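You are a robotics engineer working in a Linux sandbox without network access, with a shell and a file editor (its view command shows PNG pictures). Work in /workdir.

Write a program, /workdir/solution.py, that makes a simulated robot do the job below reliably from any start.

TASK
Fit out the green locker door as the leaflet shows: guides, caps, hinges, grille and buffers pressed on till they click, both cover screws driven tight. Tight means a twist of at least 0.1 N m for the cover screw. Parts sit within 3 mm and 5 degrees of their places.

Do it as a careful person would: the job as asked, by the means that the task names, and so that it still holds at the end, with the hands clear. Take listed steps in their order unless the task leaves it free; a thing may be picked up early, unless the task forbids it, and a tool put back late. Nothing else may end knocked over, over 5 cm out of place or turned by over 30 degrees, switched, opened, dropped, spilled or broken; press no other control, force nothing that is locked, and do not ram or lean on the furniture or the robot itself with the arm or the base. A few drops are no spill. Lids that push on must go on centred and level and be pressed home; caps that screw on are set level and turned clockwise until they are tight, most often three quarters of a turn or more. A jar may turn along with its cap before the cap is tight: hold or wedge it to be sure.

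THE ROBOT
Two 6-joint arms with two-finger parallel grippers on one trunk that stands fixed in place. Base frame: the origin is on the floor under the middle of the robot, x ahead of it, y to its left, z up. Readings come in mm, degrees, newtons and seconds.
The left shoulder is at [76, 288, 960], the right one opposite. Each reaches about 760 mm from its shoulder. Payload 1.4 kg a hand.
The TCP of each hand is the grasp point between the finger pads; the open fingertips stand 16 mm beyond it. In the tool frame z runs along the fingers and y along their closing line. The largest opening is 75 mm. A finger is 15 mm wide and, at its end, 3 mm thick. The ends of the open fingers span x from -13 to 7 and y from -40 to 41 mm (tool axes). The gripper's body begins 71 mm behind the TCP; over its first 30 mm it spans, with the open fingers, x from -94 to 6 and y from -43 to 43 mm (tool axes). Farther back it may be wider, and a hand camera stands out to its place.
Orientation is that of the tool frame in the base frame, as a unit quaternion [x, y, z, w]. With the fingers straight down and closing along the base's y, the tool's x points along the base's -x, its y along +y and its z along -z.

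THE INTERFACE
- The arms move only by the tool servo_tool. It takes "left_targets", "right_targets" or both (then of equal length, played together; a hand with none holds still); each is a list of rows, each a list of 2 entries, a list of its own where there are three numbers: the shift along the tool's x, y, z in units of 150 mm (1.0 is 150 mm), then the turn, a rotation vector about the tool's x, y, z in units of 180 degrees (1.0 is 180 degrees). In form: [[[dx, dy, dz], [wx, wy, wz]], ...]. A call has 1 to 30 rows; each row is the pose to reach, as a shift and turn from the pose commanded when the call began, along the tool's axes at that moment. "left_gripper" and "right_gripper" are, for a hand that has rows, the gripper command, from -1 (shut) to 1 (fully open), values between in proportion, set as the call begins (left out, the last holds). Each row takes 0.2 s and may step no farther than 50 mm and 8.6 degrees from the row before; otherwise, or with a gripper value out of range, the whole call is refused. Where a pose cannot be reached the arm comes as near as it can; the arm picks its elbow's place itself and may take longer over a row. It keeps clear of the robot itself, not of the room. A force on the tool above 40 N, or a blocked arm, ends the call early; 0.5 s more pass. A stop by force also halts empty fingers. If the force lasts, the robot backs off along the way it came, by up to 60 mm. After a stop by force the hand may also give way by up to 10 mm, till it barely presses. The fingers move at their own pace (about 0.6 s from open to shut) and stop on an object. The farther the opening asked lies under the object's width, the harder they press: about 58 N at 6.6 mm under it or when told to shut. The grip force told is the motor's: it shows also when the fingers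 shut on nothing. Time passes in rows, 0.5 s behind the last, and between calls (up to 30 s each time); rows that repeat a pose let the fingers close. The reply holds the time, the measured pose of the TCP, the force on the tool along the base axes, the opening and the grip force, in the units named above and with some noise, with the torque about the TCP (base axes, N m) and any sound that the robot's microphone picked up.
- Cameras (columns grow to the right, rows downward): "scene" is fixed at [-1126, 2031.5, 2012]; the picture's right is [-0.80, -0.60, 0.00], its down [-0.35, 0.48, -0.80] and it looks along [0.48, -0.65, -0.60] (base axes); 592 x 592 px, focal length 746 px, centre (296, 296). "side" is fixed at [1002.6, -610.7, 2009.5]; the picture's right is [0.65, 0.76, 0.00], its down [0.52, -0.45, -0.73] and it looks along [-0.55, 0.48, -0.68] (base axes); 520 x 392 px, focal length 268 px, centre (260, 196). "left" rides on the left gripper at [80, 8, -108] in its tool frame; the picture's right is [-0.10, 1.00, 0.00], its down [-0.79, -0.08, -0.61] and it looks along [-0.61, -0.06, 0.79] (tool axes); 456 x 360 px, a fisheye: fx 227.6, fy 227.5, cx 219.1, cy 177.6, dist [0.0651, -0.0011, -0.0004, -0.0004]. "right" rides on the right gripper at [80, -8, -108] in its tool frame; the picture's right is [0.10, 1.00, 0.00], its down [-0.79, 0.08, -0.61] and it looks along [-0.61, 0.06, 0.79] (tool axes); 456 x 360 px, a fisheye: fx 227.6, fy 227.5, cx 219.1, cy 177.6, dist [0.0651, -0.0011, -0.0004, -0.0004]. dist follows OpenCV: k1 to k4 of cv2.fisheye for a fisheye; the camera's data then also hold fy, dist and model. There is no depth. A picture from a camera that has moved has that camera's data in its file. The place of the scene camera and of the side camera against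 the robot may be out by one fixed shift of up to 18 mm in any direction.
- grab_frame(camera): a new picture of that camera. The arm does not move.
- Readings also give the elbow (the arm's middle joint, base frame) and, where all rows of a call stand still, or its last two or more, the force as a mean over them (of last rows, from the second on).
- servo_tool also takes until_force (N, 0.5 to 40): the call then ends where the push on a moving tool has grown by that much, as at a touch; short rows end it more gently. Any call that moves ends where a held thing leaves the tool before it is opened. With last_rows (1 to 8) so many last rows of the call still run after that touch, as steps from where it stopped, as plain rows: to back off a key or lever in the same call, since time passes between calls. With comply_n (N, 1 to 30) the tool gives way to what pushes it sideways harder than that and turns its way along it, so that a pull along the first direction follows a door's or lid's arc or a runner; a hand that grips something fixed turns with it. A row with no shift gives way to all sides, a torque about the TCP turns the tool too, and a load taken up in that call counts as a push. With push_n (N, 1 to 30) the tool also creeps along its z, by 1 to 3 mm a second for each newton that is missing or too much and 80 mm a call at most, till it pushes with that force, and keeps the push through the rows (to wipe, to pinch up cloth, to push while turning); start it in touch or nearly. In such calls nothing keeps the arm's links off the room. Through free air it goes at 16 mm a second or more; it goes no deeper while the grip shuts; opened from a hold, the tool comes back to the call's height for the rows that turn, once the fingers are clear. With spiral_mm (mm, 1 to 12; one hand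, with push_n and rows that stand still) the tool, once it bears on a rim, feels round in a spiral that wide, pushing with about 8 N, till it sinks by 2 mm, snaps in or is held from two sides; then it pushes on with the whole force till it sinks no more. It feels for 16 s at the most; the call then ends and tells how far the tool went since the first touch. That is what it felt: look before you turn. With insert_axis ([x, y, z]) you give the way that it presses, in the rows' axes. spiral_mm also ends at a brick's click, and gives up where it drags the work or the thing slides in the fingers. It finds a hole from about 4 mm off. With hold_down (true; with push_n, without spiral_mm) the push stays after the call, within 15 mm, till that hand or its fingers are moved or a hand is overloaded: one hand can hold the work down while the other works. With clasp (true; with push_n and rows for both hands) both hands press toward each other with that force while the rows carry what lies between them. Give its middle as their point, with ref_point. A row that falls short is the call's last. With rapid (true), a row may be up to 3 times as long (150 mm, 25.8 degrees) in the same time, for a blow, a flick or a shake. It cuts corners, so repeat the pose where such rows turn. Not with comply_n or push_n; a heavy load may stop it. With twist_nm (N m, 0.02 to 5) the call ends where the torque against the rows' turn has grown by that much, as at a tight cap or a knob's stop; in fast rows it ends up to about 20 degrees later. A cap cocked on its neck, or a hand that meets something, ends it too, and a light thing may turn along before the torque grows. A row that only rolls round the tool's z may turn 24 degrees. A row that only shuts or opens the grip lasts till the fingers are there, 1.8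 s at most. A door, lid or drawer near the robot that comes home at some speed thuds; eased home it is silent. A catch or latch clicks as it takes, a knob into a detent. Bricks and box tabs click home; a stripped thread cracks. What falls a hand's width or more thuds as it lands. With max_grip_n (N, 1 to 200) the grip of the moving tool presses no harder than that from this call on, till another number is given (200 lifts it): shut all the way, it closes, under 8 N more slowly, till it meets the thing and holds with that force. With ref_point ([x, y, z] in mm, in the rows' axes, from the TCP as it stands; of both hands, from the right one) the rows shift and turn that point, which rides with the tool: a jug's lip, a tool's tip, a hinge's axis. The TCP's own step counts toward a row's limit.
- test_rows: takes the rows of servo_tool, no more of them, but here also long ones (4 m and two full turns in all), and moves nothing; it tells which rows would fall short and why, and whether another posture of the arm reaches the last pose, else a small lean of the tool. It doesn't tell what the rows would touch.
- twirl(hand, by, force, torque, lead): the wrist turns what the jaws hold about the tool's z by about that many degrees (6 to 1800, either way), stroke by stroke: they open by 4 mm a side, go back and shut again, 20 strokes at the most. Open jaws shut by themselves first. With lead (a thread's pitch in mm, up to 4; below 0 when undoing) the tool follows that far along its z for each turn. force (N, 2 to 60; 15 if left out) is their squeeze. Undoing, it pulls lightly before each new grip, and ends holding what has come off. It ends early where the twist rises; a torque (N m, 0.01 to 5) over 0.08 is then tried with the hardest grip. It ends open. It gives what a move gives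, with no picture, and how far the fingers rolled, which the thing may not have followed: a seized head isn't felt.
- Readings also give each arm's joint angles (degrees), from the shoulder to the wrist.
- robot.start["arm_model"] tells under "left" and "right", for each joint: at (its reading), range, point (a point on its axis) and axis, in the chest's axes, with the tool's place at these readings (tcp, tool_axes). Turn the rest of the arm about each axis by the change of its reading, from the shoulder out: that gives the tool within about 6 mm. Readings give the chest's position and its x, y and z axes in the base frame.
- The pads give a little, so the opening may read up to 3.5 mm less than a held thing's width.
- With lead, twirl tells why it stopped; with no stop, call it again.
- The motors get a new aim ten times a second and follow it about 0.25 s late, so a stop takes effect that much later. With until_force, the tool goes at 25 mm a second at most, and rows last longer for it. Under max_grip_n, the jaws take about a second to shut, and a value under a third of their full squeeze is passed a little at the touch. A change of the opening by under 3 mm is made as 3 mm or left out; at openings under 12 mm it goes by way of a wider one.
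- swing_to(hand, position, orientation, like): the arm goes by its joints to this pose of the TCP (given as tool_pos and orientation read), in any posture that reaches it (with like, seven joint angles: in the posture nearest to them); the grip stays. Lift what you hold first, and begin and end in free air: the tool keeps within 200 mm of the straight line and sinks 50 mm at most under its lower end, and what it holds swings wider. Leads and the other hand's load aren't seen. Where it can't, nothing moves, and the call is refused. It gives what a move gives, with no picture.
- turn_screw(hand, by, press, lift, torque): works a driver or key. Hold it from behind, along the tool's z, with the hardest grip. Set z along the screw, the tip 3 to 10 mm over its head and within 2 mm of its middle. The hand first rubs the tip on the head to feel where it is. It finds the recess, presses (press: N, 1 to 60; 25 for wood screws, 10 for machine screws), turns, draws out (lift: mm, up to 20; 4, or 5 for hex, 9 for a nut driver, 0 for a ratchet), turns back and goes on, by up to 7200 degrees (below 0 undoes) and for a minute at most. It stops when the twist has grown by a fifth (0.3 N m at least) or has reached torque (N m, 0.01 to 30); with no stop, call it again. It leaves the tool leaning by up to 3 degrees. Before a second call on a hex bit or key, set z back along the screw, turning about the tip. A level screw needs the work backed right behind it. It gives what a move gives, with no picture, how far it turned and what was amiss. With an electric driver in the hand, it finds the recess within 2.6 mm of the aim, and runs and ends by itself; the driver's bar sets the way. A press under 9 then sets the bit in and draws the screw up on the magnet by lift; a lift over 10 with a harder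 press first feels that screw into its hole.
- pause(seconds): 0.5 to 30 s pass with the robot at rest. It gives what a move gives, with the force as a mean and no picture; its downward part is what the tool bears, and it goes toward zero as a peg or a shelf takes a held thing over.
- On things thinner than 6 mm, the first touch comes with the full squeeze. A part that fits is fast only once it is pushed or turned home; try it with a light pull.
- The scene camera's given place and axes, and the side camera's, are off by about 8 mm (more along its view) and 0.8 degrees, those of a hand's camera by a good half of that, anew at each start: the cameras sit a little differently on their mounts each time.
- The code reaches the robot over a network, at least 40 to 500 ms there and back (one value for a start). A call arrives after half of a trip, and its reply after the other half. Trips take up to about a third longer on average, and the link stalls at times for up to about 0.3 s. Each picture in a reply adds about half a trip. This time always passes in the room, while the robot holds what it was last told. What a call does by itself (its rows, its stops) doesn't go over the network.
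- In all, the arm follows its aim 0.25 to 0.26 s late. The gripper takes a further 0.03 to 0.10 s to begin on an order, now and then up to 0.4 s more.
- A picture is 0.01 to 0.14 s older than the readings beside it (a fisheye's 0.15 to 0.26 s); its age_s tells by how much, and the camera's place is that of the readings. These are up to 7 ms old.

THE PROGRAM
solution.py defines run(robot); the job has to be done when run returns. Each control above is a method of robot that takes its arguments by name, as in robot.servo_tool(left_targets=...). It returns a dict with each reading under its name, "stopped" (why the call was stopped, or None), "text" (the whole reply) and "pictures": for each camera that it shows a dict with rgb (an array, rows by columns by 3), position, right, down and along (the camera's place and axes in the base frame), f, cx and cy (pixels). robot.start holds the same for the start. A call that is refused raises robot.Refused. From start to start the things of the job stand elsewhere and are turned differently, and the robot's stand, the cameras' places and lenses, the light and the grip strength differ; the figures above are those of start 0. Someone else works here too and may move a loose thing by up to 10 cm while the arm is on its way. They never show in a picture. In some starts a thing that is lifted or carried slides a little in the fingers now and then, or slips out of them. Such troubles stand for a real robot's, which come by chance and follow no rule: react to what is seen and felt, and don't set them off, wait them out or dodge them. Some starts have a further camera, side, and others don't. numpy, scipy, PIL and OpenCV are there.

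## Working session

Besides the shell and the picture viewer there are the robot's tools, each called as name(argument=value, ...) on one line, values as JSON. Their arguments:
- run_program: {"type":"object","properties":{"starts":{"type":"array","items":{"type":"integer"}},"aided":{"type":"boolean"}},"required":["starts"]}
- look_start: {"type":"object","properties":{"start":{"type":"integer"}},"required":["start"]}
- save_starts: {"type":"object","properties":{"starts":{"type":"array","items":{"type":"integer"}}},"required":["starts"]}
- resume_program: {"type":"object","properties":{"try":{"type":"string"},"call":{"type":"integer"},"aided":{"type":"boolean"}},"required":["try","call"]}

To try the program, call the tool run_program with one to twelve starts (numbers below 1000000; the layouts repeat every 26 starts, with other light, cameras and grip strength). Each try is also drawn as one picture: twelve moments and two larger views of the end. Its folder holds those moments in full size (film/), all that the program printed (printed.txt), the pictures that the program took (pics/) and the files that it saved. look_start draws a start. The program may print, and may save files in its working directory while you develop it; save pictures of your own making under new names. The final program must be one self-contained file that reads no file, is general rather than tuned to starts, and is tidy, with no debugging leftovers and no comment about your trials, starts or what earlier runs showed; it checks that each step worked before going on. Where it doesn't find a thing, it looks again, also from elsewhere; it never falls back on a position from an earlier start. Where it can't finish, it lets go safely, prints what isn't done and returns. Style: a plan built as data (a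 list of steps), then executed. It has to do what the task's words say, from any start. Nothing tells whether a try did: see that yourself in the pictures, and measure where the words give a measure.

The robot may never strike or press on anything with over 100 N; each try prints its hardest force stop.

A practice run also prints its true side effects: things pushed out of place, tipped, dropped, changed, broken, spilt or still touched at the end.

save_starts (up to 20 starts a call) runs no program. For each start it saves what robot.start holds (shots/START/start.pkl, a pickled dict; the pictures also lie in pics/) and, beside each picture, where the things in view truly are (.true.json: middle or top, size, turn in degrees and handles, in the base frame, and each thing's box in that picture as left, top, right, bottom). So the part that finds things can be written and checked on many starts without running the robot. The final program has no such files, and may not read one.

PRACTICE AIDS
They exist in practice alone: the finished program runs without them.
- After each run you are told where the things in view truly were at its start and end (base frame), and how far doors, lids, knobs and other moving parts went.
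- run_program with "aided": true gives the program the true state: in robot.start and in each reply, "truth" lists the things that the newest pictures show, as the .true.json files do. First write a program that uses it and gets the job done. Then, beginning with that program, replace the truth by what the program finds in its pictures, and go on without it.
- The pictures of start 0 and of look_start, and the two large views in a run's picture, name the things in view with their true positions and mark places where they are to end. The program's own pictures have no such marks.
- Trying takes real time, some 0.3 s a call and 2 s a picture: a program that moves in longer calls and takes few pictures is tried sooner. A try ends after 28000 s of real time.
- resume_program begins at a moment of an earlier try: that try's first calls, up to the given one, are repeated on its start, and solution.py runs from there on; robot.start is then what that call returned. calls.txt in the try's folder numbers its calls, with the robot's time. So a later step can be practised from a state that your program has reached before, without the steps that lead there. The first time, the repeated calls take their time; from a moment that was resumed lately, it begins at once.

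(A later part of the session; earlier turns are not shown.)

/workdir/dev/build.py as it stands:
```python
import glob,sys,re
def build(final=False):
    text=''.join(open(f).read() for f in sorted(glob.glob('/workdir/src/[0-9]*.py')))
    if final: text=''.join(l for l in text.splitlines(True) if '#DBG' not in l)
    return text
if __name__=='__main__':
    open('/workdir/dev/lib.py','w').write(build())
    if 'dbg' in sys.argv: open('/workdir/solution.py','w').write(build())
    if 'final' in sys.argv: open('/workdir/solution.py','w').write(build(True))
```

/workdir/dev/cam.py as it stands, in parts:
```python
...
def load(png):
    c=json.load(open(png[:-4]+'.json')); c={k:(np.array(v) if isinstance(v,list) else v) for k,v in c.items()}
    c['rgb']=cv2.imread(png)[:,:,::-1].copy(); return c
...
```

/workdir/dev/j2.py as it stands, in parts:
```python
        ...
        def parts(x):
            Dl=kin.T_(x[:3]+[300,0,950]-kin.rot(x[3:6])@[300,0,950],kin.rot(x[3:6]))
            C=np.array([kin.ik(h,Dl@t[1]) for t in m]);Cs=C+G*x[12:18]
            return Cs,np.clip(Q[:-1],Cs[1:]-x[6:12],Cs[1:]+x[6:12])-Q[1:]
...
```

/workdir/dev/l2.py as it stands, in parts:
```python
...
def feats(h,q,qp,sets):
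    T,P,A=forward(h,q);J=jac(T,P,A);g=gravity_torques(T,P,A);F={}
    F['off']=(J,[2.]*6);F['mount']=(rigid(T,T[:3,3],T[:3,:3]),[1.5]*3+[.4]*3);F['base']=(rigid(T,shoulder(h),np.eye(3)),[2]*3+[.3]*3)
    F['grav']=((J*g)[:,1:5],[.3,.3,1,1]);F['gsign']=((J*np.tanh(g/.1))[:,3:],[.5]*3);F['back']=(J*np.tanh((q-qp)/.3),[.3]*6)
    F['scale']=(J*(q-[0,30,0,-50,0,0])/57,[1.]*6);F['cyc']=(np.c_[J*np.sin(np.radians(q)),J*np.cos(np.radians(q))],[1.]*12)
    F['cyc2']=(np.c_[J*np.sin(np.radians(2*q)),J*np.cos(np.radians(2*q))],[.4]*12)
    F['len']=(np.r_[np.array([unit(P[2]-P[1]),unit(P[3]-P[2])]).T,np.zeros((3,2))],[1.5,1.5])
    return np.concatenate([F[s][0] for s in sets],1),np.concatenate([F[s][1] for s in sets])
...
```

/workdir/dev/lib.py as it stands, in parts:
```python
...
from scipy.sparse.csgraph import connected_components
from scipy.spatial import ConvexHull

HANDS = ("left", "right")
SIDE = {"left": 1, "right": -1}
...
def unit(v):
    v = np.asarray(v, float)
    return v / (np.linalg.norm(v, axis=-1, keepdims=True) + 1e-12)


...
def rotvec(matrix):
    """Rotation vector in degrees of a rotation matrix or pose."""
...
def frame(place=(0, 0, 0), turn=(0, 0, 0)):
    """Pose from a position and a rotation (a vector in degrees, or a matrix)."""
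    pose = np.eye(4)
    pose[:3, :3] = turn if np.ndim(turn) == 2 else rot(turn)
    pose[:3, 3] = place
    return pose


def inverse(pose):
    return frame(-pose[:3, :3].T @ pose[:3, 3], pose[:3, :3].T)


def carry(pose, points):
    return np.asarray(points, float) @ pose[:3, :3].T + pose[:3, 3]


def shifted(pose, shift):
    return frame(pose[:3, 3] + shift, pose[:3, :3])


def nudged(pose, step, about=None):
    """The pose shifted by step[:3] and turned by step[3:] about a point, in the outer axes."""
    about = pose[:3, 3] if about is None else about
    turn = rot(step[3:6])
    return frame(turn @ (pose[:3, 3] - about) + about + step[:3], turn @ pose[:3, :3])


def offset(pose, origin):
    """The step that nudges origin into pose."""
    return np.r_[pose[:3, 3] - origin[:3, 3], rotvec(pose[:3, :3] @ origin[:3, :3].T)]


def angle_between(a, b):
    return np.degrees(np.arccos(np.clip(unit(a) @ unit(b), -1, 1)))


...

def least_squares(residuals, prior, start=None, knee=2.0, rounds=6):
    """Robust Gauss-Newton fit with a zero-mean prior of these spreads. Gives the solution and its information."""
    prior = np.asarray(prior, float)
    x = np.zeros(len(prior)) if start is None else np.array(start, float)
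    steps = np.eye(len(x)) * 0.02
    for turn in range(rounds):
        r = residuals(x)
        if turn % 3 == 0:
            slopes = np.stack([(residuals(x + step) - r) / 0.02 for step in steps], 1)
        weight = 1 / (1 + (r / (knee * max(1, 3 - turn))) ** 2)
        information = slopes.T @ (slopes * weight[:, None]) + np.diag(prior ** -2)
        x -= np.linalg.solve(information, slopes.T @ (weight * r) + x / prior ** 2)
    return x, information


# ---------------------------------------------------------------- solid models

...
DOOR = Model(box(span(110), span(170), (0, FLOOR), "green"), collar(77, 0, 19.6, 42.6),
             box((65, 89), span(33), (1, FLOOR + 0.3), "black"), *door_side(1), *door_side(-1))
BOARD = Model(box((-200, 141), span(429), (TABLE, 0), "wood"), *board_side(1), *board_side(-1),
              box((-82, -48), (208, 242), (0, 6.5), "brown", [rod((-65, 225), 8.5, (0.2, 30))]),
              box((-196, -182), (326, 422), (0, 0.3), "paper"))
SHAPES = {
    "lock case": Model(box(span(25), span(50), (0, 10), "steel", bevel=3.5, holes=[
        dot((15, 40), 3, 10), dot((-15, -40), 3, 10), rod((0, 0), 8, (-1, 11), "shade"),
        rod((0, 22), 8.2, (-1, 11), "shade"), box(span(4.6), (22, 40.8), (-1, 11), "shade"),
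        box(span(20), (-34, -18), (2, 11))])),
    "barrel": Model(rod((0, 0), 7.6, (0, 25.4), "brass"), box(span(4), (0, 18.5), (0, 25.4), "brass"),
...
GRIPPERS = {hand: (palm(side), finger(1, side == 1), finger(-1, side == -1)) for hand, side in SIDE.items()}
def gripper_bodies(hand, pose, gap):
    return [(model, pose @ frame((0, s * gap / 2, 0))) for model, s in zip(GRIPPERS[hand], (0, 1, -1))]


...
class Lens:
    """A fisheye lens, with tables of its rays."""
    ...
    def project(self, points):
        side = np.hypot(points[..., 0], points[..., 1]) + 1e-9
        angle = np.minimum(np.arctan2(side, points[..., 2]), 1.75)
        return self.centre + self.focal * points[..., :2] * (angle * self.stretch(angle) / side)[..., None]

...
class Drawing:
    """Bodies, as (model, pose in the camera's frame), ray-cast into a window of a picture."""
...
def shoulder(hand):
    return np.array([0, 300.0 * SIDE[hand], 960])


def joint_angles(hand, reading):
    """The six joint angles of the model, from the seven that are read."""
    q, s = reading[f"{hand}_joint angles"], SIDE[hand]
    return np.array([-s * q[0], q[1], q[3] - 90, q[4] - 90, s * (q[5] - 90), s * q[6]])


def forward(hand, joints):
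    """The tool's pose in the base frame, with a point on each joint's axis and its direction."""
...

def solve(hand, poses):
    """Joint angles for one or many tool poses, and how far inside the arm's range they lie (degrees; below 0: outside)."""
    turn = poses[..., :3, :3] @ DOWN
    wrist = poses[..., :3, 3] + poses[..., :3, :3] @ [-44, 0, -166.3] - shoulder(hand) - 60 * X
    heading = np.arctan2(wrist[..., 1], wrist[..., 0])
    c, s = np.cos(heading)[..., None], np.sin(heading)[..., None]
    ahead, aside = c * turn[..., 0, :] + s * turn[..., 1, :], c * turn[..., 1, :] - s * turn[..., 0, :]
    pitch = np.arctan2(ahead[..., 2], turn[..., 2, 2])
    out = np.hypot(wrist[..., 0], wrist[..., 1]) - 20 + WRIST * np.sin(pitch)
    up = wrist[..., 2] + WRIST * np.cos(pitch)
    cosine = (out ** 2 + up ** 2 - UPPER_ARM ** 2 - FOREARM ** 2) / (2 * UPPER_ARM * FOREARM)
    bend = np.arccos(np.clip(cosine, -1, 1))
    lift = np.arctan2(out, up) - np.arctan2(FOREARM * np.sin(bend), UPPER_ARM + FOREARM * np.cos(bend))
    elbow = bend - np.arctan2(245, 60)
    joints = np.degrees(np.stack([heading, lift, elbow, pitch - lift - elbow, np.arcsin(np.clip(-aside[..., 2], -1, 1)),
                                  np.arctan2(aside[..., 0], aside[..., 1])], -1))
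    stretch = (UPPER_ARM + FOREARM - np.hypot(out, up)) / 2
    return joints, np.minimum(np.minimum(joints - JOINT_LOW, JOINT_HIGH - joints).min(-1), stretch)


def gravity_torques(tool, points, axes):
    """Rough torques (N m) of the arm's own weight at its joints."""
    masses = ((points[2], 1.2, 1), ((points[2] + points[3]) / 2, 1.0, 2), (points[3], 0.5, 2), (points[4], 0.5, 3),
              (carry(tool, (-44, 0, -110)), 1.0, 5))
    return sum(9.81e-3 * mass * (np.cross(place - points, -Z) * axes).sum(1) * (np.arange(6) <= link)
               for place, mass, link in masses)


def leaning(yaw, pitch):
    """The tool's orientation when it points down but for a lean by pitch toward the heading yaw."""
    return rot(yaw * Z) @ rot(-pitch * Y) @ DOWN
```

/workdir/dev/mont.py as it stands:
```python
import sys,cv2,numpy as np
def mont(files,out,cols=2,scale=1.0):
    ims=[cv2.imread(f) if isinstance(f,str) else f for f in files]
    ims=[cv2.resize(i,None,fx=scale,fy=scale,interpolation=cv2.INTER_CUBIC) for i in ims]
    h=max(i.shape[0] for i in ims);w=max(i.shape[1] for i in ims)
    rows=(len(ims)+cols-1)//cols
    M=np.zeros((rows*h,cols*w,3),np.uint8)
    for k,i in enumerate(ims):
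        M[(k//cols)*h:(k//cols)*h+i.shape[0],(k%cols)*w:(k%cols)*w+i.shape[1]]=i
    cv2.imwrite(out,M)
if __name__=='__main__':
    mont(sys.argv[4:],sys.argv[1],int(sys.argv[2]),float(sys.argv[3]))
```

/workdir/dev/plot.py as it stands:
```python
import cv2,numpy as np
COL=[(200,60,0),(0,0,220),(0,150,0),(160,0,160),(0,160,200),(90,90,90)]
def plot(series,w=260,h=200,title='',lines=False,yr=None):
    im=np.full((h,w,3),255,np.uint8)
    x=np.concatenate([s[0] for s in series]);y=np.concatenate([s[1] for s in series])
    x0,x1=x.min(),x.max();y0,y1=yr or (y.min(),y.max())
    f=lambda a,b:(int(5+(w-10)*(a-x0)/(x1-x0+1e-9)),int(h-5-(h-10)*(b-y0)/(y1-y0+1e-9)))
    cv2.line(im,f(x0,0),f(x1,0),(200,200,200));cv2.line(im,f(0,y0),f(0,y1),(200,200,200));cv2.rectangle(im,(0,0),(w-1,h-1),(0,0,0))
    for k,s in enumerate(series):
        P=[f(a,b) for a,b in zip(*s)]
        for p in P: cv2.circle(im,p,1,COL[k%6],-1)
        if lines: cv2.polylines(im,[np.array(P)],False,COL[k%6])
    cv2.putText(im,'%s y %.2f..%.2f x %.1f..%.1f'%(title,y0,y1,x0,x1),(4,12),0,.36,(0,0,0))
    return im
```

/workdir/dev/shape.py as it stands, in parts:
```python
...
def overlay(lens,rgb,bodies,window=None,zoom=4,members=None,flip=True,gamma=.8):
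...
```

```bash
cd /workdir/dev && cat > l4.py <<'EOF'
from l2 import *
S=[[] for j in range(6)];ims=[];TH=[]
for s,o in zip((9,3,19,1),R):
    M,c=pickle.load(open(f'../runs/009_start{s}/moves.pkl','rb'))
    for h,V in o.items():
        Q=np.array([joint_angles(h,m[2]) for m in M if m[0]==h]);G=[];e=[];W=[];dq=[];JJ=[]
        for q,tool,T,I,good in V:
            k=int(np.flatnonzero((np.abs(Q-q)<1e-6).all(1))[0]);d=q-Q[max(k-1,0)]
            for j in range(6):
                kk=k-1
                while abs(d[j])<.15 and kk>0: kk-=1;d[j]=q[j]-Q[kk][j]
            dq.append(d)
            fs=[feats(h,q,q,[s]) for s in('off','mount','base','grav')];g=np.concatenate([f[0] for f in fs],1);pr=np.concatenate([f[1]*s for f,s in zip(fs,(1,2,4,1))])
            J=fs[0][0];JJ.append(J);G.append(g);e.append(offset(T,forward(h,q)[0]));W.append(np.linalg.inv(np.linalg.inv(I)+np.diag([.3,.3,.3,.08,.08,.08])**2+J@np.diag([.2,.08,.08,.1,.15,.15])**2@J.T))
        H=sum(g.T@w@g for g,w in zip(G,W))+np.diag(pr**-2.);b=sum(g.T@w@x for g,w,x in zip(G,W,e));th=np.linalg.solve(H,b);TH.append(th)
        r=np.array([np.linalg.solve(J.T@(W0:=np.diag([1,1,1,15,15,15]))@J+np.eye(6)*3,J.T@W0@(x-g@th)) for J,g,x in zip(JJ,G,e)])
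        dq=np.array(dq);gt=np.array([gravity_torques(*forward(h,v[0])) for v in V])
        for j in range(6): S[j].append((np.arcsinh(dq[:,j]),r[:,j],gt[:,j]))
print(np.array(TH))
mont([plot([x[:2] for x in s],280,260,yr=(-.6,.6)) for s in S]+[plot([(x[2],x[1]) for x in s],280,260,yr=(-.6,.6)) for s in S],'../v/a.png',6,1)
EOF
python l4.py
```

```text
[[-0.21 -0.31  0.36 -0.19  0.59  1.29  0.41 -0.16 -2.01 -0.15 -0.38 -0.2  -0.5   0.42 -2.34  0.38 -0.66 -0.06  0.04 -0.02  0.11  1.4 ]
 [-0.1   0.07 -0.58  2.51  0.51  0.79  0.15  0.26 -2.96  0.38 -0.62 -0.14  9.33 -0.34 -3.51 -0.41 -0.29 -0.04  0.01  0.06  0.19  0.61]
 [ 0.12 -0.59 -0.13  1.21 -1.39  2.42  0.66 -0.28 -0.67 -0.17 -0.39 -0.37  4.65  3.52 -2.36  0.59 -0.46  0.13  0.03  0.03  0.29  1.29]
 [ 0.07  0.36 -0.82  1.13  0.38 -2.48 -0.63 -0.1  -4.19 -0.02 -0.67  0.4   3.54 -2.94 -6.49 -0.39 -1.17 -0.04  0.03  0.13 -0.05  0.63]
 [ 0.   -0.35  0.12 -1.02 -0.36 -0.69 -2.55 -0.5   0.01  1.12 -0.64  0.14 -4.56  0.12 -7.81  0.18 -0.74  0.    0.03 -0.01  0.19  1.18]
 [ 0.64  2.05 -0.77  5.33 -3.46 -2.92  1.8  -0.86  0.08 -0.26 -0.75  0.51  8.16 -1.28 -1.99  0.13 -0.2   0.2   0.   -0.42  1.28  1.5 ]
 [ 0.29  0.47  0.63 -1.15 -0.41  0.05  0.54 -0.04 -2.74 -0.05 -0.37 -0.01 -2.97 -1.11 -2.92  0.   -1.5   0.08  0.04  0.02  0.17  1.03]
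 [ 0.56 -0.55 -1.8  -4.78 -1.42 -2.92  0.99 -0.69  1.15  0.34 -0.81  0.51 -9.3  -1.22  7.99 -0.12 -0.34  0.17 -0.01  0.69 -0.58  0.55]]
```

View /workdir/v/a.png

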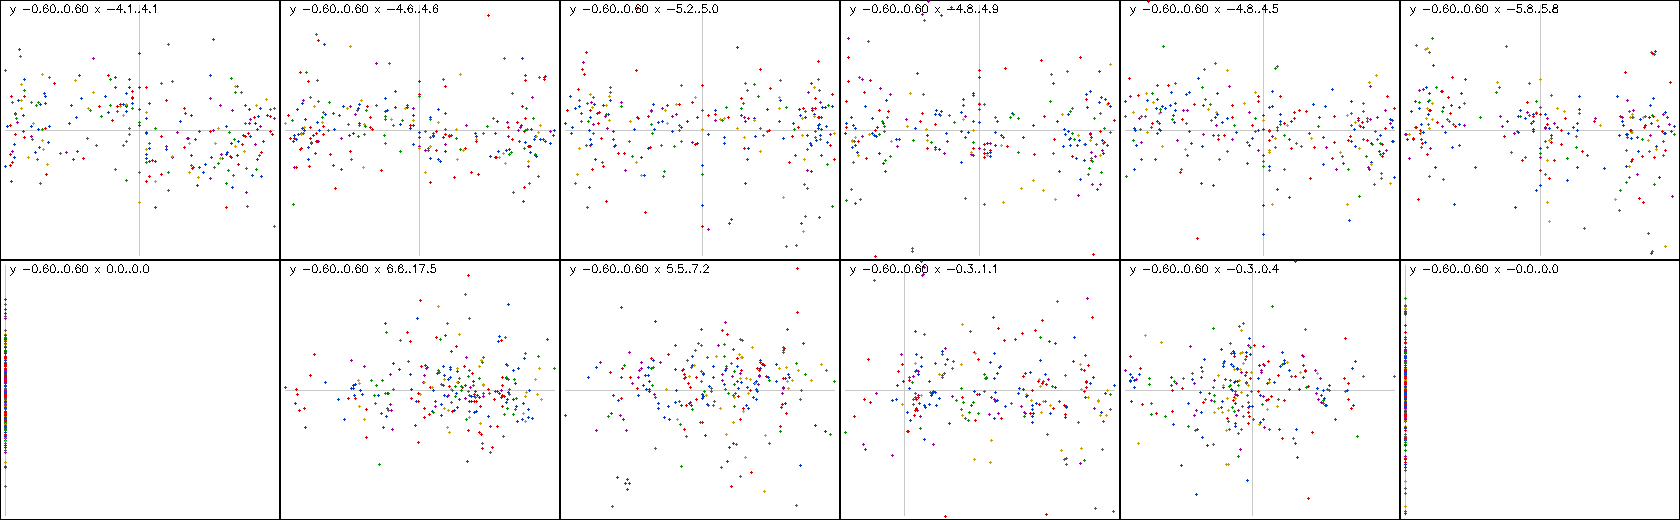

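```bash
cd /workdir/dev && cat > l5.py <<'EOF'
from l2 import *
S=[[] for j in range(6)];TH=[];E=[]
for s,o in zip((9,3,19,1),R):
    L=pickle.load(open(f'../runs/009_start{s}/log.pkl','rb'))
    for h,V in o.items():
        RR=[r for r,p in L if h in p['pictures']];G=[];e=[];W=[];tq=[];JJ=[]
        for (q,tool,T,I,good),r in zip(V,RR):
            fs=[feats(h,q,q,[s]) for s in('off','mount','base','grav')];g=np.concatenate([f[0] for f in fs],1);pr=np.concatenate([f[1]*s for f,s in zip(fs,(1,2,4,1))])
            J=fs[0][0];tau=np.degrees(J[:3]).T@r[h+'_contact_force']/1000+J[3:].T@r[h+'_ft_torque'];tq.append(tau)
            g=np.c_[g,J*tau];pr=np.r_[pr,.2,.2,.2,1,1,1]
            JJ.append(J);G.append(g);e.append(offset(T,forward(h,q)[0]));W.append(np.linalg.inv(np.linalg.inv(I)+np.diag([.3,.3,.3,.08,.08,.08])**2+J@np.diag([.08,.05,.05,.1,.1,.1])**2@J.T))
        H=sum(g.T@w@g for g,w in zip(G,W))+np.diag(pr**-2.);b=sum(g.T@w@x for g,w,x in zip(G,W,e));th=np.linalg.solve(H,b);TH.append(th)
        E+=[x-g@np.linalg.solve(H-g.T@w@g,b-g.T@w@x) for g,w,x in zip(G,W,e)]
        r=np.array([np.linalg.solve(J.T@(W0:=np.diag([1,1,1,15,15,15]))@J+np.eye(6)*3,J.T@W0@(x-g[:,:-6]@th[:-6])) for J,g,x in zip(JJ,G,e)])
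        for j in range(6): S[j].append((np.array(tq)[:,j],r[:,j]))
print(np.array(TH)[:,12:]);print(np.median(np.abs(E),0)*1.48,np.percentile(np.abs(E),95,axis=0))
mont([plot(s,280,260,yr=(-.6,.6)) for s in S],'../v/a.png',6,1)
EOF
python l5.py
```

```text
[[-1.53  0.01 -0.55  0.31 -0.63 -0.04  0.03  0.11  0.07  1.52  0.1   0.03 -0.08  0.08  0.3   0.1 ]
 [ 9.15  0.08 -4.2  -0.37 -0.35 -0.05  0.02  0.03  0.19  0.84  0.13  0.   -0.02  0.02  0.16  0.11]
 [ 4.07  2.85 -1.84  0.52 -0.41  0.14  0.03  0.06  0.36  1.34  0.03  0.01 -0.05  0.02  0.1   0.1 ]
 [ 4.31 -2.18 -8.05 -0.32 -1.21 -0.04  0.05  0.09  0.14  0.61  0.07 -0.09  0.07 -0.14  0.11  0.08]
 [-5.04 -0.75 -6.15  0.13 -0.84  0.02  0.03  0.03  0.17  1.18  0.17  0.02 -0.03  0.03  0.04  0.09]
 [ 8.91 -0.55 -2.47  0.15 -0.19  0.2   0.01 -0.39  1.17  0.88  0.04 -0.07  0.09 -0.13  0.13  0.46]
 [-3.02 -1.2  -2.76 -0.03 -1.53  0.08  0.05  0.06  0.19  1.01  0.03 -0.05 -0.01 -0.   -0.1   0.04]
 [-9.62 -1.2   7.03 -0.11 -0.39  0.17 -0.01  0.64 -0.5   0.62 -0.05  0.01 -0.05  0.12  0.28 -0.09]]
[1.02 1.32 0.9  0.15 0.24 0.21] [2.25 2.62 2.36 0.38 0.6  0.47]
```

View /workdir/v/a.png

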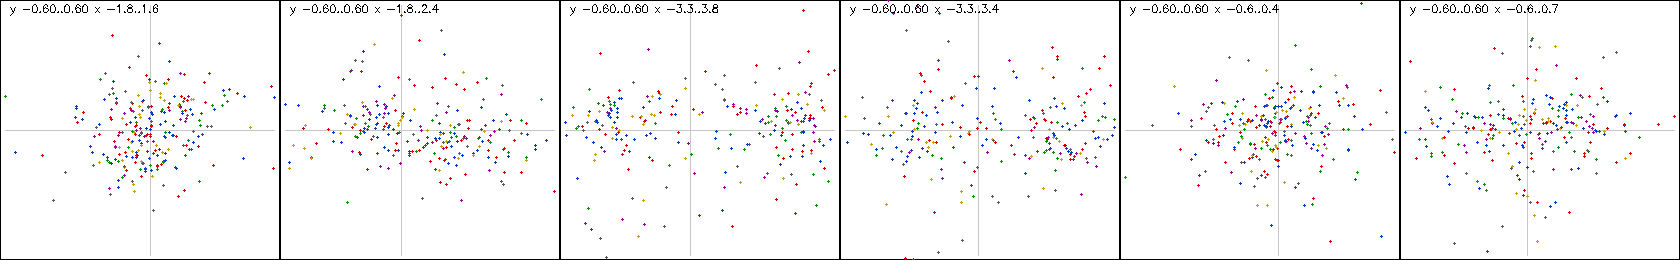

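```bash
cd /workdir
python - <<'EOF'
s=open('src/40_kinematics.py').read()
s=s.replace('''def solve(hand, poses):
    """Joint angles for one or many tool poses, and how far inside the arm's range they lie (degrees; below 0: outside)."""''','''def solve(hand, poses, zero=0.0):
    """Joint angles for one or many tool poses, and how far inside the arm's range they lie (below 0: outside)."""''')
s=s.replace('''np.arctan2(aside[..., 0], aside[..., 1])], -1))
''','''np.arctan2(aside[..., 0], aside[..., 1])], -1)) - zero
''')
open('src/40_kinematics.py','w').write(s)
s=open('src/10_geometry.py').read()
s=s.replace("from scipy.spatial import ConvexHull\n","from scipy.spatial import ConvexHull\nfrom scipy.spatial.transform import Rotation\n")
s=s.replace('''def angle_between(''','''def blend(a, b, share):
    return nudged(a, offset(b, a) * share)


def lever(arm, axes=np.eye(3)):
    """How a step along and about these axes nudges a pose that lies at the end of this arm."""
    return np.block([[axes, np.radians(np.cross(axes.T, arm)).T], [np.zeros((3, 3)), axes]])


def angle_between(''')
a=s.index('def least_squares');b=s.index('# ---------------------------------------------------------------- solid')
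s=s[:a]+'''def least_squares(residuals, prior, start=None, knee=2.0, rounds=6):
    """Robust Gauss-Newton fit with a zero-mean prior (spreads or a covariance). Gives the solution and the data's information."""
    pull = np.linalg.inv(prior) if np.ndim(prior) == 2 else np.diag(np.asarray(prior, float) ** -2)
    x = np.zeros(len(pull)) if start is None else np.array(start, float)
    for turn in range(rounds):
        r = residuals(x)
        if turn % 3 == 0:
            slopes = np.stack([(residuals(x + step) - r) / 0.02 for step in np.eye(len(x)) * 0.02], 1)
        weight = 1 / (1 + (r / (knee * max(1, 3 - turn))) ** 2)
        information = slopes.T @ (slopes * weight[:, None])
        x -= np.linalg.solve(information + pull, slopes.T @ (weight * r) + pull @ x)
    return x, information


'''+s[b:]
open('src/10_geometry.py','w').write(s)
EOF
cat > src/50_arm.py <<'EOF'


# ---------------------------------------------------------------- the arms

FRICTION = np.array([0.1, 0.3, 0.25, 0.5, 0.45, 0.5])
BACKLASH = np.array([0.16, 0.05, 0.03, 0.04, 0.08, 0.08])
JOINT_SCATTER = np.array([0.1, 0.05, 0.05, 0.08, 0.12, 0.12])
POSE_SCATTER = np.diag([0.4, 0.4, 0.4, 0.1, 0.1, 0.1]) ** 2
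ERROR_SPREADS = np.r_[1, 1.5, 1.5, 3, 2, 2.5, 2, 2, 3, 0.5, 0.7, 0.4, 15, 15, 15, 0.6, 1, 2, 0.04, 0.1, 0.3, 1, [0.4] * 6]
WIDEST = 75.0


class Arm:
    """An arm with its hand. It learns from the hand's pictures where it truly stands in the kit's frame."""

    def __init__(self, robot, hand):
        self.robot, self.hand = robot, hand
        self.base = np.eye(4)
        self.errors, self.doubt = np.zeros(len(ERROR_SPREADS)), np.diag(ERROR_SPREADS ** 2)
        self.sightings = []
        self.drag, self.slack, self.residue = np.zeros(6), np.zeros(6), np.zeros(6)
        self.joints = joint_angles(hand, robot.start)
        self.read(robot.start)
        picture = robot.start["pictures"][hand]
        self.lens = Lens(picture)
        self.mount = inverse(self.read_pose) @ camera_pose(picture)
        self.load = None

    def read(self, reply):
        self.reply = reply
        self.gap = reply[f"{self.hand}_finger_gap"]
        self.force = np.array(reply[f"{self.hand}_contact_force"])
        self.read_pose = frame(reply[f"{self.hand}_tool_pos"],
                               Rotation.from_quat(reply[f"{self.hand}_orientation"]).as_matrix())
        joints = joint_angles(self.hand, reply)
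        tool, points, axes = forward(self.hand, joints)
        slopes = jacobian(tool, points, axes)[:3]
        joints += slopes.T @ np.linalg.solve(slopes @ slopes.T + 0.5 * np.eye(3), self.read_pose[:3, 3] - tool[:3, 3])
        self.slack = np.clip(self.slack - (joints - self.joints), -BACKLASH, BACKLASH)
        self.residue = self.residue * np.exp(-np.abs(joints - self.joints).max() / 60)
        self.joints = joints

    def predict(self, joints, slack):
        """The true pose of the hand at these joint readings, and its slopes by the errors of the arm."""
        zero, mount, base, sag, play = np.split(self.errors, (6, 12, 18, 22))
        torques = gravity_torques(*forward(self.hand, joints))
        tool, points, axes = forward(self.hand, joints + zero + np.r_[0, sag, 0] * torques + (1 + play) * slack)
        stand = nudged(self.base, base, carry(self.base, shoulder(self.hand)))
        pose = stand @ tool @ frame(mount[:3], mount[3:])
        slopes = jacobian(pose, carry(stand, points), axes @ stand[:3, :3].T)
        return pose, np.c_[slopes, lever(np.zeros(3), pose[:3, :3]), lever(pose[:3, 3] - carry(stand, shoulder(self.hand))),
                           (slopes * torques)[:, 1:5], slopes * slack]

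    @property
    def pose(self):
        return nudged(self.predict(self.joints, self.slack)[0], self.residue)

    def uncertainty(self):
        slopes = self.predict(self.joints, self.slack)[1]
        return slopes @ self.doubt @ slopes.T + scatter(slopes)

    def learn(self, pose, information):
        """Take in a pose of the hand that a picture gave, with what the picture alone says about it."""
        slopes = self.predict(self.joints, self.slack)[1]
        weight = np.linalg.inv(np.eye(6) + information @ scatter(slopes)) @ information
        pull = np.linalg.solve(self.uncertainty(), offset(pose, self.pose))
        measured = nudged(pose, np.linalg.solve(information + 1e-2 * np.eye(6), pull))
        self.sightings = self.sightings[:16] + self.sightings[16:][-30:] + [(self.joints, self.slack, measured, weight)]
        for _ in range(3 if len(self.sightings) < 4 else 1):
            total, push = np.diag(ERROR_SPREADS ** -2.0), -self.errors / ERROR_SPREADS ** 2
            for joints, slack, seen, trust in self.sightings:
                expected, slopes = self.predict(joints, slack)
                miss = offset(seen, expected)
                trust = trust / (1 + miss @ trust @ miss / 40 * (len(self.sightings) >= 4))
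                total, push = total + slopes.T @ trust @ slopes, push + slopes.T @ trust @ miss
            self.doubt = np.linalg.inv(total)
            self.errors = self.errors + self.doubt @ push
        expected, slopes = self.predict(self.joints, self.slack)
        loose = JOINT_SCATTER ** 2 * (slopes[:, :6].T @ np.linalg.solve(scatter(slopes), offset(pose, expected)))
        self.slack = np.clip(self.slack + loose, -BACKLASH, BACKLASH)
        self.residue = offset(pose, self.predict(self.joints, self.slack)[0])

    def reach(self, poses):
        """Joint readings for these true poses, roughly, and how far inside the arm's range they lie."""
        zero, mount, base, sag, _ = np.split(self.errors, (6, 12, 18, 22))
        stand = nudged(self.base, base, carry(self.base, shoulder(self.hand)))
        return solve(self.hand, inverse(stand) @ poses @ inverse(frame(mount[:3], mount[3:])),
                     zero + np.r_[0, sag, 0] * [0, 13, 6.5, 0.5, 0, 0])

    def joints_for(self, pose):
        """The joint readings that bring the hand from where it is to this true pose."""
        aim = pose
        for _ in range(2):
            joints = self.reach(aim)[0]
            aim = nudged(aim, offset(pose, nudged(self.predict(joints, self.slack)[0], self.residue)))
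        joints = self.reach(aim)[0]
        slack = np.clip(self.slack - (joints - self.joints) * 2, -BACKLASH, BACKLASH)
        return joints - (slack - self.slack) * (1 + self.errors[22:])

    def call(self, rows, opening=None, **options):
        if opening is not None:
            options[f"{self.hand}_gripper"] = float(np.clip(2 * opening / WIDEST - 1, -1, 1))
        rows = [[(row[:3, 3] / 150).tolist(), (rotvec(row) / 180).tolist()] for row in rows]
        self.read(self.robot.servo_tool(**{f"{self.hand}_targets": rows}, **options))
        trace(self, rows, options)  #DBG
        return self.reply

    def follow(self, path, still=1, **options):
        """Go through these joint readings, one to a row, leading each joint by its friction. False if stopped."""
        for first in range(0, len(path), 24):
            aim, last, rows = forward(self.hand, self.joints + FRICTION * self.drag)[0], self.joints, [np.eye(4)]
            for joints in path[first:first + 24]:
                self.drag, last = np.clip(self.drag + (joints - last) / 0.08, -1, 1), joints
                rows.append(inverse(aim) @ forward(self.hand, joints + FRICTION * self.drag)[0])
            steps = [blend(a, b, k / n) for a, b in itertools.pairwise(rows)
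                     for n in [rows_between(a, b, 49, 8.4)] for k in range(1, n + 1)]
            steps += steps[-1:] * still * (first + 24 >= len(path))
            if self.call(steps[:30], **options)["stopped"]:
                return False
        return True

    def glide(self, pose, speed=60, **options):
        """Go along a straight line to a true pose, at about this many mm a second."""
        start = self.pose
        shares = eased(rows_between(start, pose, speed / 5, min(5, speed / 15)))
        return self.follow([self.joints_for(blend(start, pose, share)) for share in shares], **options)

    def swing(self, joints, **options):
        """Go by the joints to these readings."""
        poses = [forward(self.hand, self.joints + (joints - self.joints) * share)[0] for share in np.linspace(0, 1, 9)]
        rows = max(rows_between(a, b, 38 / 8, 6.5 / 8) for a, b in itertools.pairwise(poses))
        return self.follow([self.joints + (joints - self.joints) * share for share in eased(rows)], **options)

    def wait(self, rows=1, **options):
        return self.call([np.eye(4)] * rows, **options)


def scatter(slopes):
    return POSE_SCATTER + slopes[:, :6] * JOINT_SCATTER ** 2 @ slopes[:, :6].T


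def rows_between(a, b, shift, turn):
    step = offset(b, a)
    return max(1, int(np.ceil(max(np.linalg.norm(step[:3]) / shift, np.linalg.norm(step[3:]) / turn))))


def eased(rows):
    """Shares of a way, row by row, with no step longer than one of so many even ones; it starts and ends softly."""
    steps = np.r_[[0.5] * (rows > 2), np.ones(rows - (rows > 1)), [0.5, 0.15] if rows > 1 else []]
    return np.cumsum(steps) / steps.sum()


def camera_pose(picture):
    left, _, right = np.linalg.svd(np.array([picture["right"], picture["down"], picture["along"]]).T)
    return frame(picture["position"], left @ right)
EOF
python - <<'EOF'
s=open('/workdir/src/40_kinematics.py').read()
s=s.replace('''def gravity_torques(''','''def jacobian(tool, points, axes):
    return np.r_[np.radians(np.cross(axes, tool[:3, 3] - points)).T, axes.T]


def gravity_torques(''')
open('/workdir/src/40_kinematics.py','w').write(s)
EOF
cat > src/60_bench.py <<'EOF'


# ---------------------------------------------------------------- what the cameras see

CLEAR_OF_HAND = ((0, 0), (456, 280))


@dataclass(eq=False)
class Part:
    kind: str
    pose: np.ndarray
    fitted: bool = False

    @property
    def model(self):
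        return SHAPES[self.kind]

    @property
    def middle(self):
        return carry(self.pose, self.model.middle)


class View:
    """A picture from a hand, with the pose and the opening of that hand."""

    def __init__(self, arm, picture):
        self.arm, self.lens, self.pose, self.gap = arm, arm.lens, arm.pose, arm.gap
        self.images = {1: picture["rgb"].astype(np.float32)}

    def image(self, scale):
        if scale not in self.images:
            self.images[scale] = cv2.resize(self.images[1], None, fx=1 / scale, fy=1 / scale, interpolation=cv2.INTER_AREA)
        return self.images[scale]

    @property
    def camera(self):
        return self.pose @ self.arm.mount

    def draw(self, bodies, window, scale=1, fine=2):
        """A drawing of these bodies, and after them the hand."""
        eye = inverse(self.camera)
        bodies = bodies + gripper_bodies(self.arm.hand, self.pose, self.gap)
        return Drawing(self.lens, [(model, eye @ pose) for model, pose in bodies], window, scale, fine)

    def window(self, model, pose, margin=8):
        pixels = self.lens.project(carry(inverse(self.camera) @ pose, model.outline))
        return pixels.min(0) - margin, pixels.max(0) + margin


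def fit_mount(arm, views):
    """Find how the camera sits on its hand, from the fingers in its pictures."""
    given, step = nudged(arm.mount, np.array([0, 0, 0, 0, 0.5, 0])), np.zeros(6)
    for scale in (8, 4, 4, 2, 2, 1, 1):
        arm.mount = nudged(given, step)
        found = [(view.draw([], CLEAR_OF_HAND, scale).marks(view.image(scale), [1, 2]), frame((0, view.gap / 2, 0)))
                 for view in views]
        step, _ = least_squares(lambda x: np.concatenate(
            [marks.errors(arm.lens, inverse(nudged(given, x)) @ pose) for marks, pose in found]) / (1 + len(views)),
            [5, 4, 5, 0.3, 0.3, 0.3], step)
    arm.mount = nudged(given, step)


def fit_view(view, landmarks, others, prior, scales):
    """Move the view's pose till the landmarks lie where the picture shows them. Gives the information and the share that agree."""
    guess, step = view.pose, np.zeros(6)
    for scale in scales:
        marks = view.draw(landmarks + others, CLEAR_OF_HAND, scale).marks(view.image(scale), range(len(landmarks)))

        def errors(x):
            return marks.errors(view.lens, inverse(nudged(guess, x) @ view.arm.mount) @ landmarks[0][1]) / 3

        step, information = least_squares(errors, prior, step, knee=0.8)
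        view.pose = nudged(guess, step)
    return information, np.sum(np.abs(errors(step)) < 0.6) / (len(marks.spreads) + 10)


def fit_body(model, guess, views, others, prior, scales, extra=None):
    """The pose near the guess at which the views show a body; others(view) lists what else is there."""
    middle, step = carry(guess, model.middle), np.zeros(6)
    for scale in scales:
        pose, found = nudged(guess, step, middle), []
        for view in views:
            drawing = view.draw([(model, pose)] + others(view), view.window(model, pose, 4 + 2 * scale), scale)
            found.append((view.lens, inverse(view.camera), drawing.marks(view.image(scale), [0])))

        def errors(x):
            moved = nudged(guess, x, middle)
            return np.concatenate([marks.errors(lens, eye @ moved) / 2 for lens, eye, marks in found]
                                  + [extra(moved) if extra else []])

        step, information = least_squares(errors, prior, step, knee=1.2, rounds=3)
    return nudged(guess, step, middle), information
EOF
cat > src/99_debug.py <<'EOF'
import sys; sys.path.insert(0, '/workdir/dev')  #DBG
from dbg import trace  #DBG
EOF
cat > dev/dbg.py <<'EOF'
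import numpy as np,time
np.set_printoptions(precision=1,suppress=True,linewidth=200)
LOG=None;T0=time.time()
SKIP=('left_','right_','chest','head','time_s','left joints','right joints')
def log(*a):
    global LOG
    if LOG is None: LOG=open('trace.txt','w')
    print(*a,file=LOG,flush=True)
def extra(r): return ' | '.join(l for l in r['text'].split('\n') if l and not l.startswith(SKIP))
def trace(arm,rows,options):
    r=arm.reply;h=arm.hand
    log('%6.1f'%r['time_s'],h[0],len(rows),{k.split('_',1)[1] if k.startswith(h) else k:np.round(v,2).tolist() for k,v in options.items()},arm.pose[:3,3],'F',arm.force,'gap',arm.gap,r[h+'_grip_force'],r['stopped'] or '',extra(r))
EOF
cat > dev/exp.py <<'EOF'
from lib import *
import pickle,dbg
from dbg import log
from shape import overlay
class Ex:
    def __init__(s,robot,kit=None):
        s.robot=robot;s.arms={h:Arm(robot,h) for h in HANDS};s.parts={};s.n=0;s.views=[]
        if kit is None:
            st=[t for t in robot.start['truth'] if t['name']=='door stiffener'][0]['centre'];kit=(st[0]+162,st[1],752)
        s.kit=np.array(kit,float)
        for a in s.arms.values(): a.base=frame(-s.kit)
    def bodies(s,but=()): return [(p.model,p.pose) for p in s.parts.values() if p not in but and all(a.load is None or a.load[0] is not p for a in s.arms.values())]
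    def held(s,v): return [(v.arm.load[0].model,v.pose@v.arm.load[1])] if v.arm.load else []
    def look(s,a,scales=(2,2,1,1),learn=True):
        v=View(a,s.robot.grab_frame(camera=a.hand)['pictures'][a.hand]);s.views.append(v)
        if scales:
            g=v.pose;I,ok=fit_view(v,[(DOOR,np.eye(4)),(BOARD,np.eye(4))],s.bodies()+s.held(v),a.uncertainty(),scales)
            if learn: a.learn(v.pose,I)
            log('   look',offset(v.pose,g),'ok %.2f'%ok)
        return v
    def show(s,v,name='',win=((70,20),(380,230)),zoom=3):
        eye=inverse(v.camera);B=[(DOOR,np.eye(4)),(BOARD,np.eye(4))]+s.bodies()+s.held(v)+gripper_bodies(v.arm.hand,v.pose,v.gap)
        s.n+=1;cv2.imwrite('o%02d%s.png'%(s.n,name),overlay(v.lens,v.image(1),[(m,eye@T) for m,T in B],win,zoom))
    def park(s,a): a.swing(solve(a.hand,frame((230,SIDE[a.hand]*430,980),leaning(0,0)))[0])
    def travel(s,a,T,z=90,**kw):
        p=a.pose
        if p[2,3]<z-5: a.glide(shifted(p,(z-p[2,3])*Z),100,still=0)
        up=shifted(T,max(0,z-T[2,3])*Z);assert a.reach(up)[1]>0,('reach',up[:3,3],a.reach(up))
        a.swing(a.joints_for(up),**kw)
        if T[2,3]<z: a.glide(T,80)
    def calibrate(s,a):
        sd=SIDE[a.hand];V=[]
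        for k,(p,yaw,pitch) in enumerate((((-110,60,140),-30,5),((-130,0,110),-80,10),((-70,130,100),20,20),((-120,120,90),-30,-10),((-20,200,90),-70,30))):
            T=frame(np.array(p)*[1,sd,1],leaning(sd*yaw,pitch))
            while a.reach(T)[1]<3: T=shifted(T,unit((carry(a.base,shoulder(a.hand))-T[:3,3])*[1,1,0])*10)
            a.swing(a.joints_for(T),opening=(75,30,50,10,75)[k],still=3)
            v=s.look(a,None);V.append(v)
            if k==0: fit_mount(a,V)
            if k==3: fit_mount(a,V)
            g=v.pose;I,ok=fit_view(v,[(DOOR,np.eye(4)),(BOARD,np.eye(4))],[],a.uncertainty()*2,(8,8,8,4,4,4,2,2,1,1) if k<2 else (4,4,2,2,1,1));a.learn(v.pose,I)
            log('   cal',offset(v.pose,g),'ok %.2f'%ok)
EOF
cat > solution.py <<'EOF'
import sys; sys.path.insert(0,'/workdir/dev')
from exp import *
def run(robot):
    e=Ex(robot);L,R=e.arms.values();e.park(R);e.calibrate(L);a=L
    rng=np.random.default_rng(0)
    T=frame((-20,60,40),leaning(-20,20));e.travel(a,T,opening=10);e.look(a)
    for k in range(7):
        T2=nudged(T,rng.normal(size=6)*[3,3,2,.5,.5,.5]);out=[]
        a.glide(shifted(T2,20*Z));a.glide(T2,30);out.append(offset(a.pose,T2)[:3]);e.look(a);out.append(offset(a.pose,T2)[:3])
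        a.glide(T2,30);out.append(offset(a.pose,T2)[:3]);e.look(a);out.append(offset(a.pose,T2)[:3])
        T3=shifted(T2,-10*Z);a.glide(T3,20);out.append(offset(a.pose,T3)[:3]);e.look(a);out.append(offset(a.pose,T3)[:3]);print(*out)
    for p,yaw,pitch in(((0,60,0),0,10),((20,60,0),-20,35),((30,20,0),-90,55),((-150,310,0),0,-42)):
        T=frame(np.array(p)+50*Z,leaning(yaw,pitch))
        if a.reach(T)[1]<2: print('skip');continue
        e.travel(a,T);e.look(a)
        a.glide(shifted(T,-52*Z),15,until_force=6);v=e.look(a,learn=False);e.show(v)
        low=lambda P:carry(v.pose,P)[:,2].min().round(1)
        print(pitch,a.reply['stopped'],a.force,'tip',low(GRIPPERS['left'][1].corners[:8]),'finger',low(GRIPPERS['left'][1].corners),'palm',low(GRIPPERS['left'][0].corners),'cam',v.camera[:3,3],offset(v.pose,a.pose))
    e.travel(a,shifted(T,60*Z))
EOF
cd dev && python build.py && cd ..
```

```text
(no output)
```

run_program(starts=[9], aided=true)

```text
start 9: the program crashed; ended at 122 s after 82 calls; force stops 0; side effects: none; picture: runs/010_start9/film.png
truly, at the start (base frame, mm): lock case middle [345.0, 225.0, 757.0], turned -90.0 degrees; latch follower middle [420.0, 205.0, 766.0], turned -90.0 degrees; profile barrel middle [490.0, 205.0, 765.0], turned -90.0 degrees; dead bolt middle [652.0, 257.0, 747.0], turned -4.0 degrees; flat latch rod middle [490.0, 325.0, 766.0], turned 0.0 degrees; flat latch rod middle [490.0, 375.0, 766.0], turned 0.0 degrees; green lock cover middle [390.0, -355.0, 768.0], turned 0.0 degrees; door stiffener middle [323.0, -20.0, 760.0], turned -90.0 degrees; rod guide middle [578.0, 420.0, 754.0], turned 113.0 degrees; door buffer middle [600.0, -245.0, 759.0], turned 110.0 degrees; clip-on hinge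 middle [443.0, -230.0, 765.0], turned -15.0 degrees; cover screw middle [315.0, -285.0, 756.0], turned 149.0 degrees; rod guide middle [469.0, 287.0, 760.0], turned -122.0 degrees; push cap middle [547.0, -301.0, 761.0], turned -173.0 degrees; door buffer middle [621.0, -177.0, 759.0], turned 29.0 degrees; clip-on hinge middle [529.0, -358.0, 765.0], turned 62.0 degrees
truly, at the end (base frame, mm): lock case middle [345.0, 225.0, 757.0], turned -90.0 degrees; latch follower middle [420.0, 205.0, 766.0], turned -90.0 degrees; profile barrel middle [490.0, 205.0, 765.0], turned -90.0 degrees; dead bolt middle [652.0, 257.0, 747.0], turned -4.0 degrees; flat latch rod middle [490.0, 325.0, 766.0], turned 0.0 degrees; flat latch rod middle [490.0, 375.0, 766.0], turned 0.0 degrees; green lock cover middle [390.0, -355.0, 768.0], turned 0.0 degrees; door stiffener middle [323.0, -20.0, 760.0], turned -90.0 degrees; rod guide middle [578.0, 420.0, 754.0], turned 113.0 degrees; door buffer middle [601.0, -244.0, 759.0], turned 64.0 degrees; clip-on hinge middle [443.0, -230.0, 765.0], turned -15.0 degrees; cover screw middle [315.0, -284.0, 756.0], turned 101.0 degrees; rod guide middle [469.0, 287.0, 760.0], turned -122.0 degrees; push cap middle [547.0, -301.0, 761.0], turned -173.0 degrees; clip-on hinge middle [529.0, -358.0, 765.0], turned 62.0 degrees; vent grille middle [617.0, -353.0, 760.0], turned 154.0 degrees
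[-1.3  1.  -0.7] [-1.7  1.2 -1.1] [ 1.2 -1.2  1.8] [ 1.1 -1.1  1.7] [-1.3  0.7 -1.7] [-0.9  1.  -1.9]
[-1.3  0.7 -0.6] [-1.3  0.2 -0.6] [ 0.8 -0.9  0.8] [ 0.6 -0.5  0.6] [-0.3  0.4 -1. ] [-0.   0.6 -1.2]
[0.6 0.2 0.9] [ 0.2 -0.2  0.9] [-0.3 -0.  -0.6] [-0.8  0.  -1.2] [ 0.1 -0.5  0.3] [ 0.3 -0.5  0.5]
[-0.7 -0.4 -0.4] [-1.  -0.7 -0.4] [-1.1  1.1 -1.3] [-1.4  0.7 -1.7] [ 0.2 -0.5  0.2] [0.6 0.4 0.6]
[ 0.4 -0.8 -0.9] [ 0.5 -1.  -1.2] [-0.6  0.4  1.1] [-0.8  0.2  0.6] [-0.6  0.4 -0.8] [-0.6  0.2 -0.5]
[-1.   0.6 -1.1] [-1.4  0.2 -1.3] [ 0.5 -0.1  1.3] [0.7 0.2 1.5] [-0.5  0.6 -0.2] [-0.6  0.6 -0.4]
[-1.1  0.1 -1.5] [-1.   0.  -1.5] [ 1.4 -0.9  1. ] [ 1.1 -0.9  0.8] [-1.2  1.  -0.7] [-1.1  0.9 -0.6]
10 stopped in row 14 (left hand): the force on the tool changed by as much as was asked; the commanded pose now lies on the row's line, as far along as the tool got [-9.3  5.8  1.8] tip 5.1 finger 5.1 palm 88.7 cam [-90.6  69.6 107.9] [ 0.1  0.2 -0.2 -0.   0.  -0.1]
35 stopped in row 14 (left hand): the force on the tool changed by as much as was asked; the commanded pose now lies on the row's line, as far along as the tool got [-6.4  4.2  1.6] tip 4.5 finger 4.5 palm 78.4 cam [-87.4 109.1  60.9] [ 0.3 -0.5 -0.3 -0.1  0.   0.1]
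55 stopped in row 9 (left hand): the force on the tool changed by as much as was asked; the commanded pose now lies on the row's line, as far along as the tool got [ 9.1 -2.8 -0.3] tip 16.4 finger 16.4 palm 70.2 cam [ 37.8 145.4  28.3] [-0.6 -0.4 -1.4  0.1  0.1 -0.1]
skip
Traceback (most recent call last):
  File "solution.py", line 19, in run
    e.travel(a,shifted(T,60*Z))
    ~~~~~~~~^^^^^^^^^^^^^^^^^^^
  File "/workdir/dev/exp.py", line 28, in travel
    up=shifted(T,max(0,z-T[2,3])*Z);assert a.reach(up)[1]>0,('reach',up[:3,3],a.reach(up))
                                           ^^^^^^^^^^^^^^^^
AssertionError: ('reach', array([-150.,  310.,  110.]), (array([ -1.2,  56.4, -19.5,   6.1,  -1.7,  -0.2]), np.float64(-8.088425959038172)))
```

```bash
cd /workdir && cat runs/010_start9/trace.txt | cut -c1-250 | (head -24; echo ...; tail -28)
```

```text
   1.4 r 4 {} [-254.8 -409.4  227.6] F [ 4.  -0.9  1.3] gap 75.0 0.1  
   4.2 l 10 {'gripper': 1.0} [-110.4   59.5  140.7] F [-6.9  6.4 -0.5] gap 75.0 0.0  
   cal [-1.2  0.8  1.8  0.8 -1.4  1.1] ok 0.62
   8.2 l 13 {'gripper': -0.2} [-130.4    0.5  107.6] F [-3.7  4.   1. ] gap 30.6 0.0  
   cal [-0.1  1.  -2.5 -0.   0.2  0.2] ok 0.64
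  13.6 l 21 {'gripper': 0.33} [-69.  130.3 101. ] F [ 5.6 -4.9 -1.4] gap 49.7 0.0  
   cal [-0.4 -2.  -2.  -0.1  0.2  0.2] ok 0.56
  17.8 l 15 {'gripper': -0.73} [-120.4  119.7   91.3] F [-6.6  4.6  0.3] gap 9.2 0.0  
   cal [ 1.5 -1.  -0.6 -0.3 -0.4 -0.1] ok 0.76
  22.3 l 15 {'gripper': 1.0} [-20.6 201.3  90. ] F [ 3.4 -0.9 -1. ] gap 74.8 0.1  
   cal [-1.5  0.2  0.  -0.1  0.1 -0.1] ok 0.63
  25.9 l 12 {'gripper': -0.73} [-19.8  58.3  90.1] F [-7.8  6.1  1.4] gap 10.6 0.0  
  28.0 l 7 {} [-20.1  60.3  39.2] F [-0.8  1.3  2.8] gap 10.6 0.1  
   look [-1.1 -0.6 -0.9 -0.1 -0.1 -0.2] ok 0.61
  30.0 l 4 {} [-19.1  59.7  61.4] F [ 1.1  0.7 -3.7] gap 10.6 0.1  
  32.1 l 7 {} [-20.9  60.6  40.6] F [-4.9  4.   1.7] gap 10.6 0.1  
   look [-0.5  0.2 -0.4  0.  -0.1 -0.1] ok 0.71
  33.7 l 2 {} [-18.4  58.4  43.1] F [-7.5  4.9  1.1] gap 10.6 0.0  
   look [-0.1  0.1 -0.1  0.   0.   0.1] ok 0.70
  36.1 l 6 {} [-20.9  60.3  29.6] F [-4.2  2.   1.7] gap 10.6 0.1  
   look [ 0.3  0.3 -0.2 -0.1 -0.  -0.1] ok 0.66
  38.6 l 6 {} [-14.7  62.5  60. ] F [-0.4 -1.9 -4. ] gap 10.6 0.0  
  40.7 l 7 {} [-17.4  63.6  38. ] F [-1.  -0.4  2.8] gap 10.6 0.0  
   look [ 0.1 -0.5  0.   0.  -0.1 -0.1] ok 0.63
...
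```

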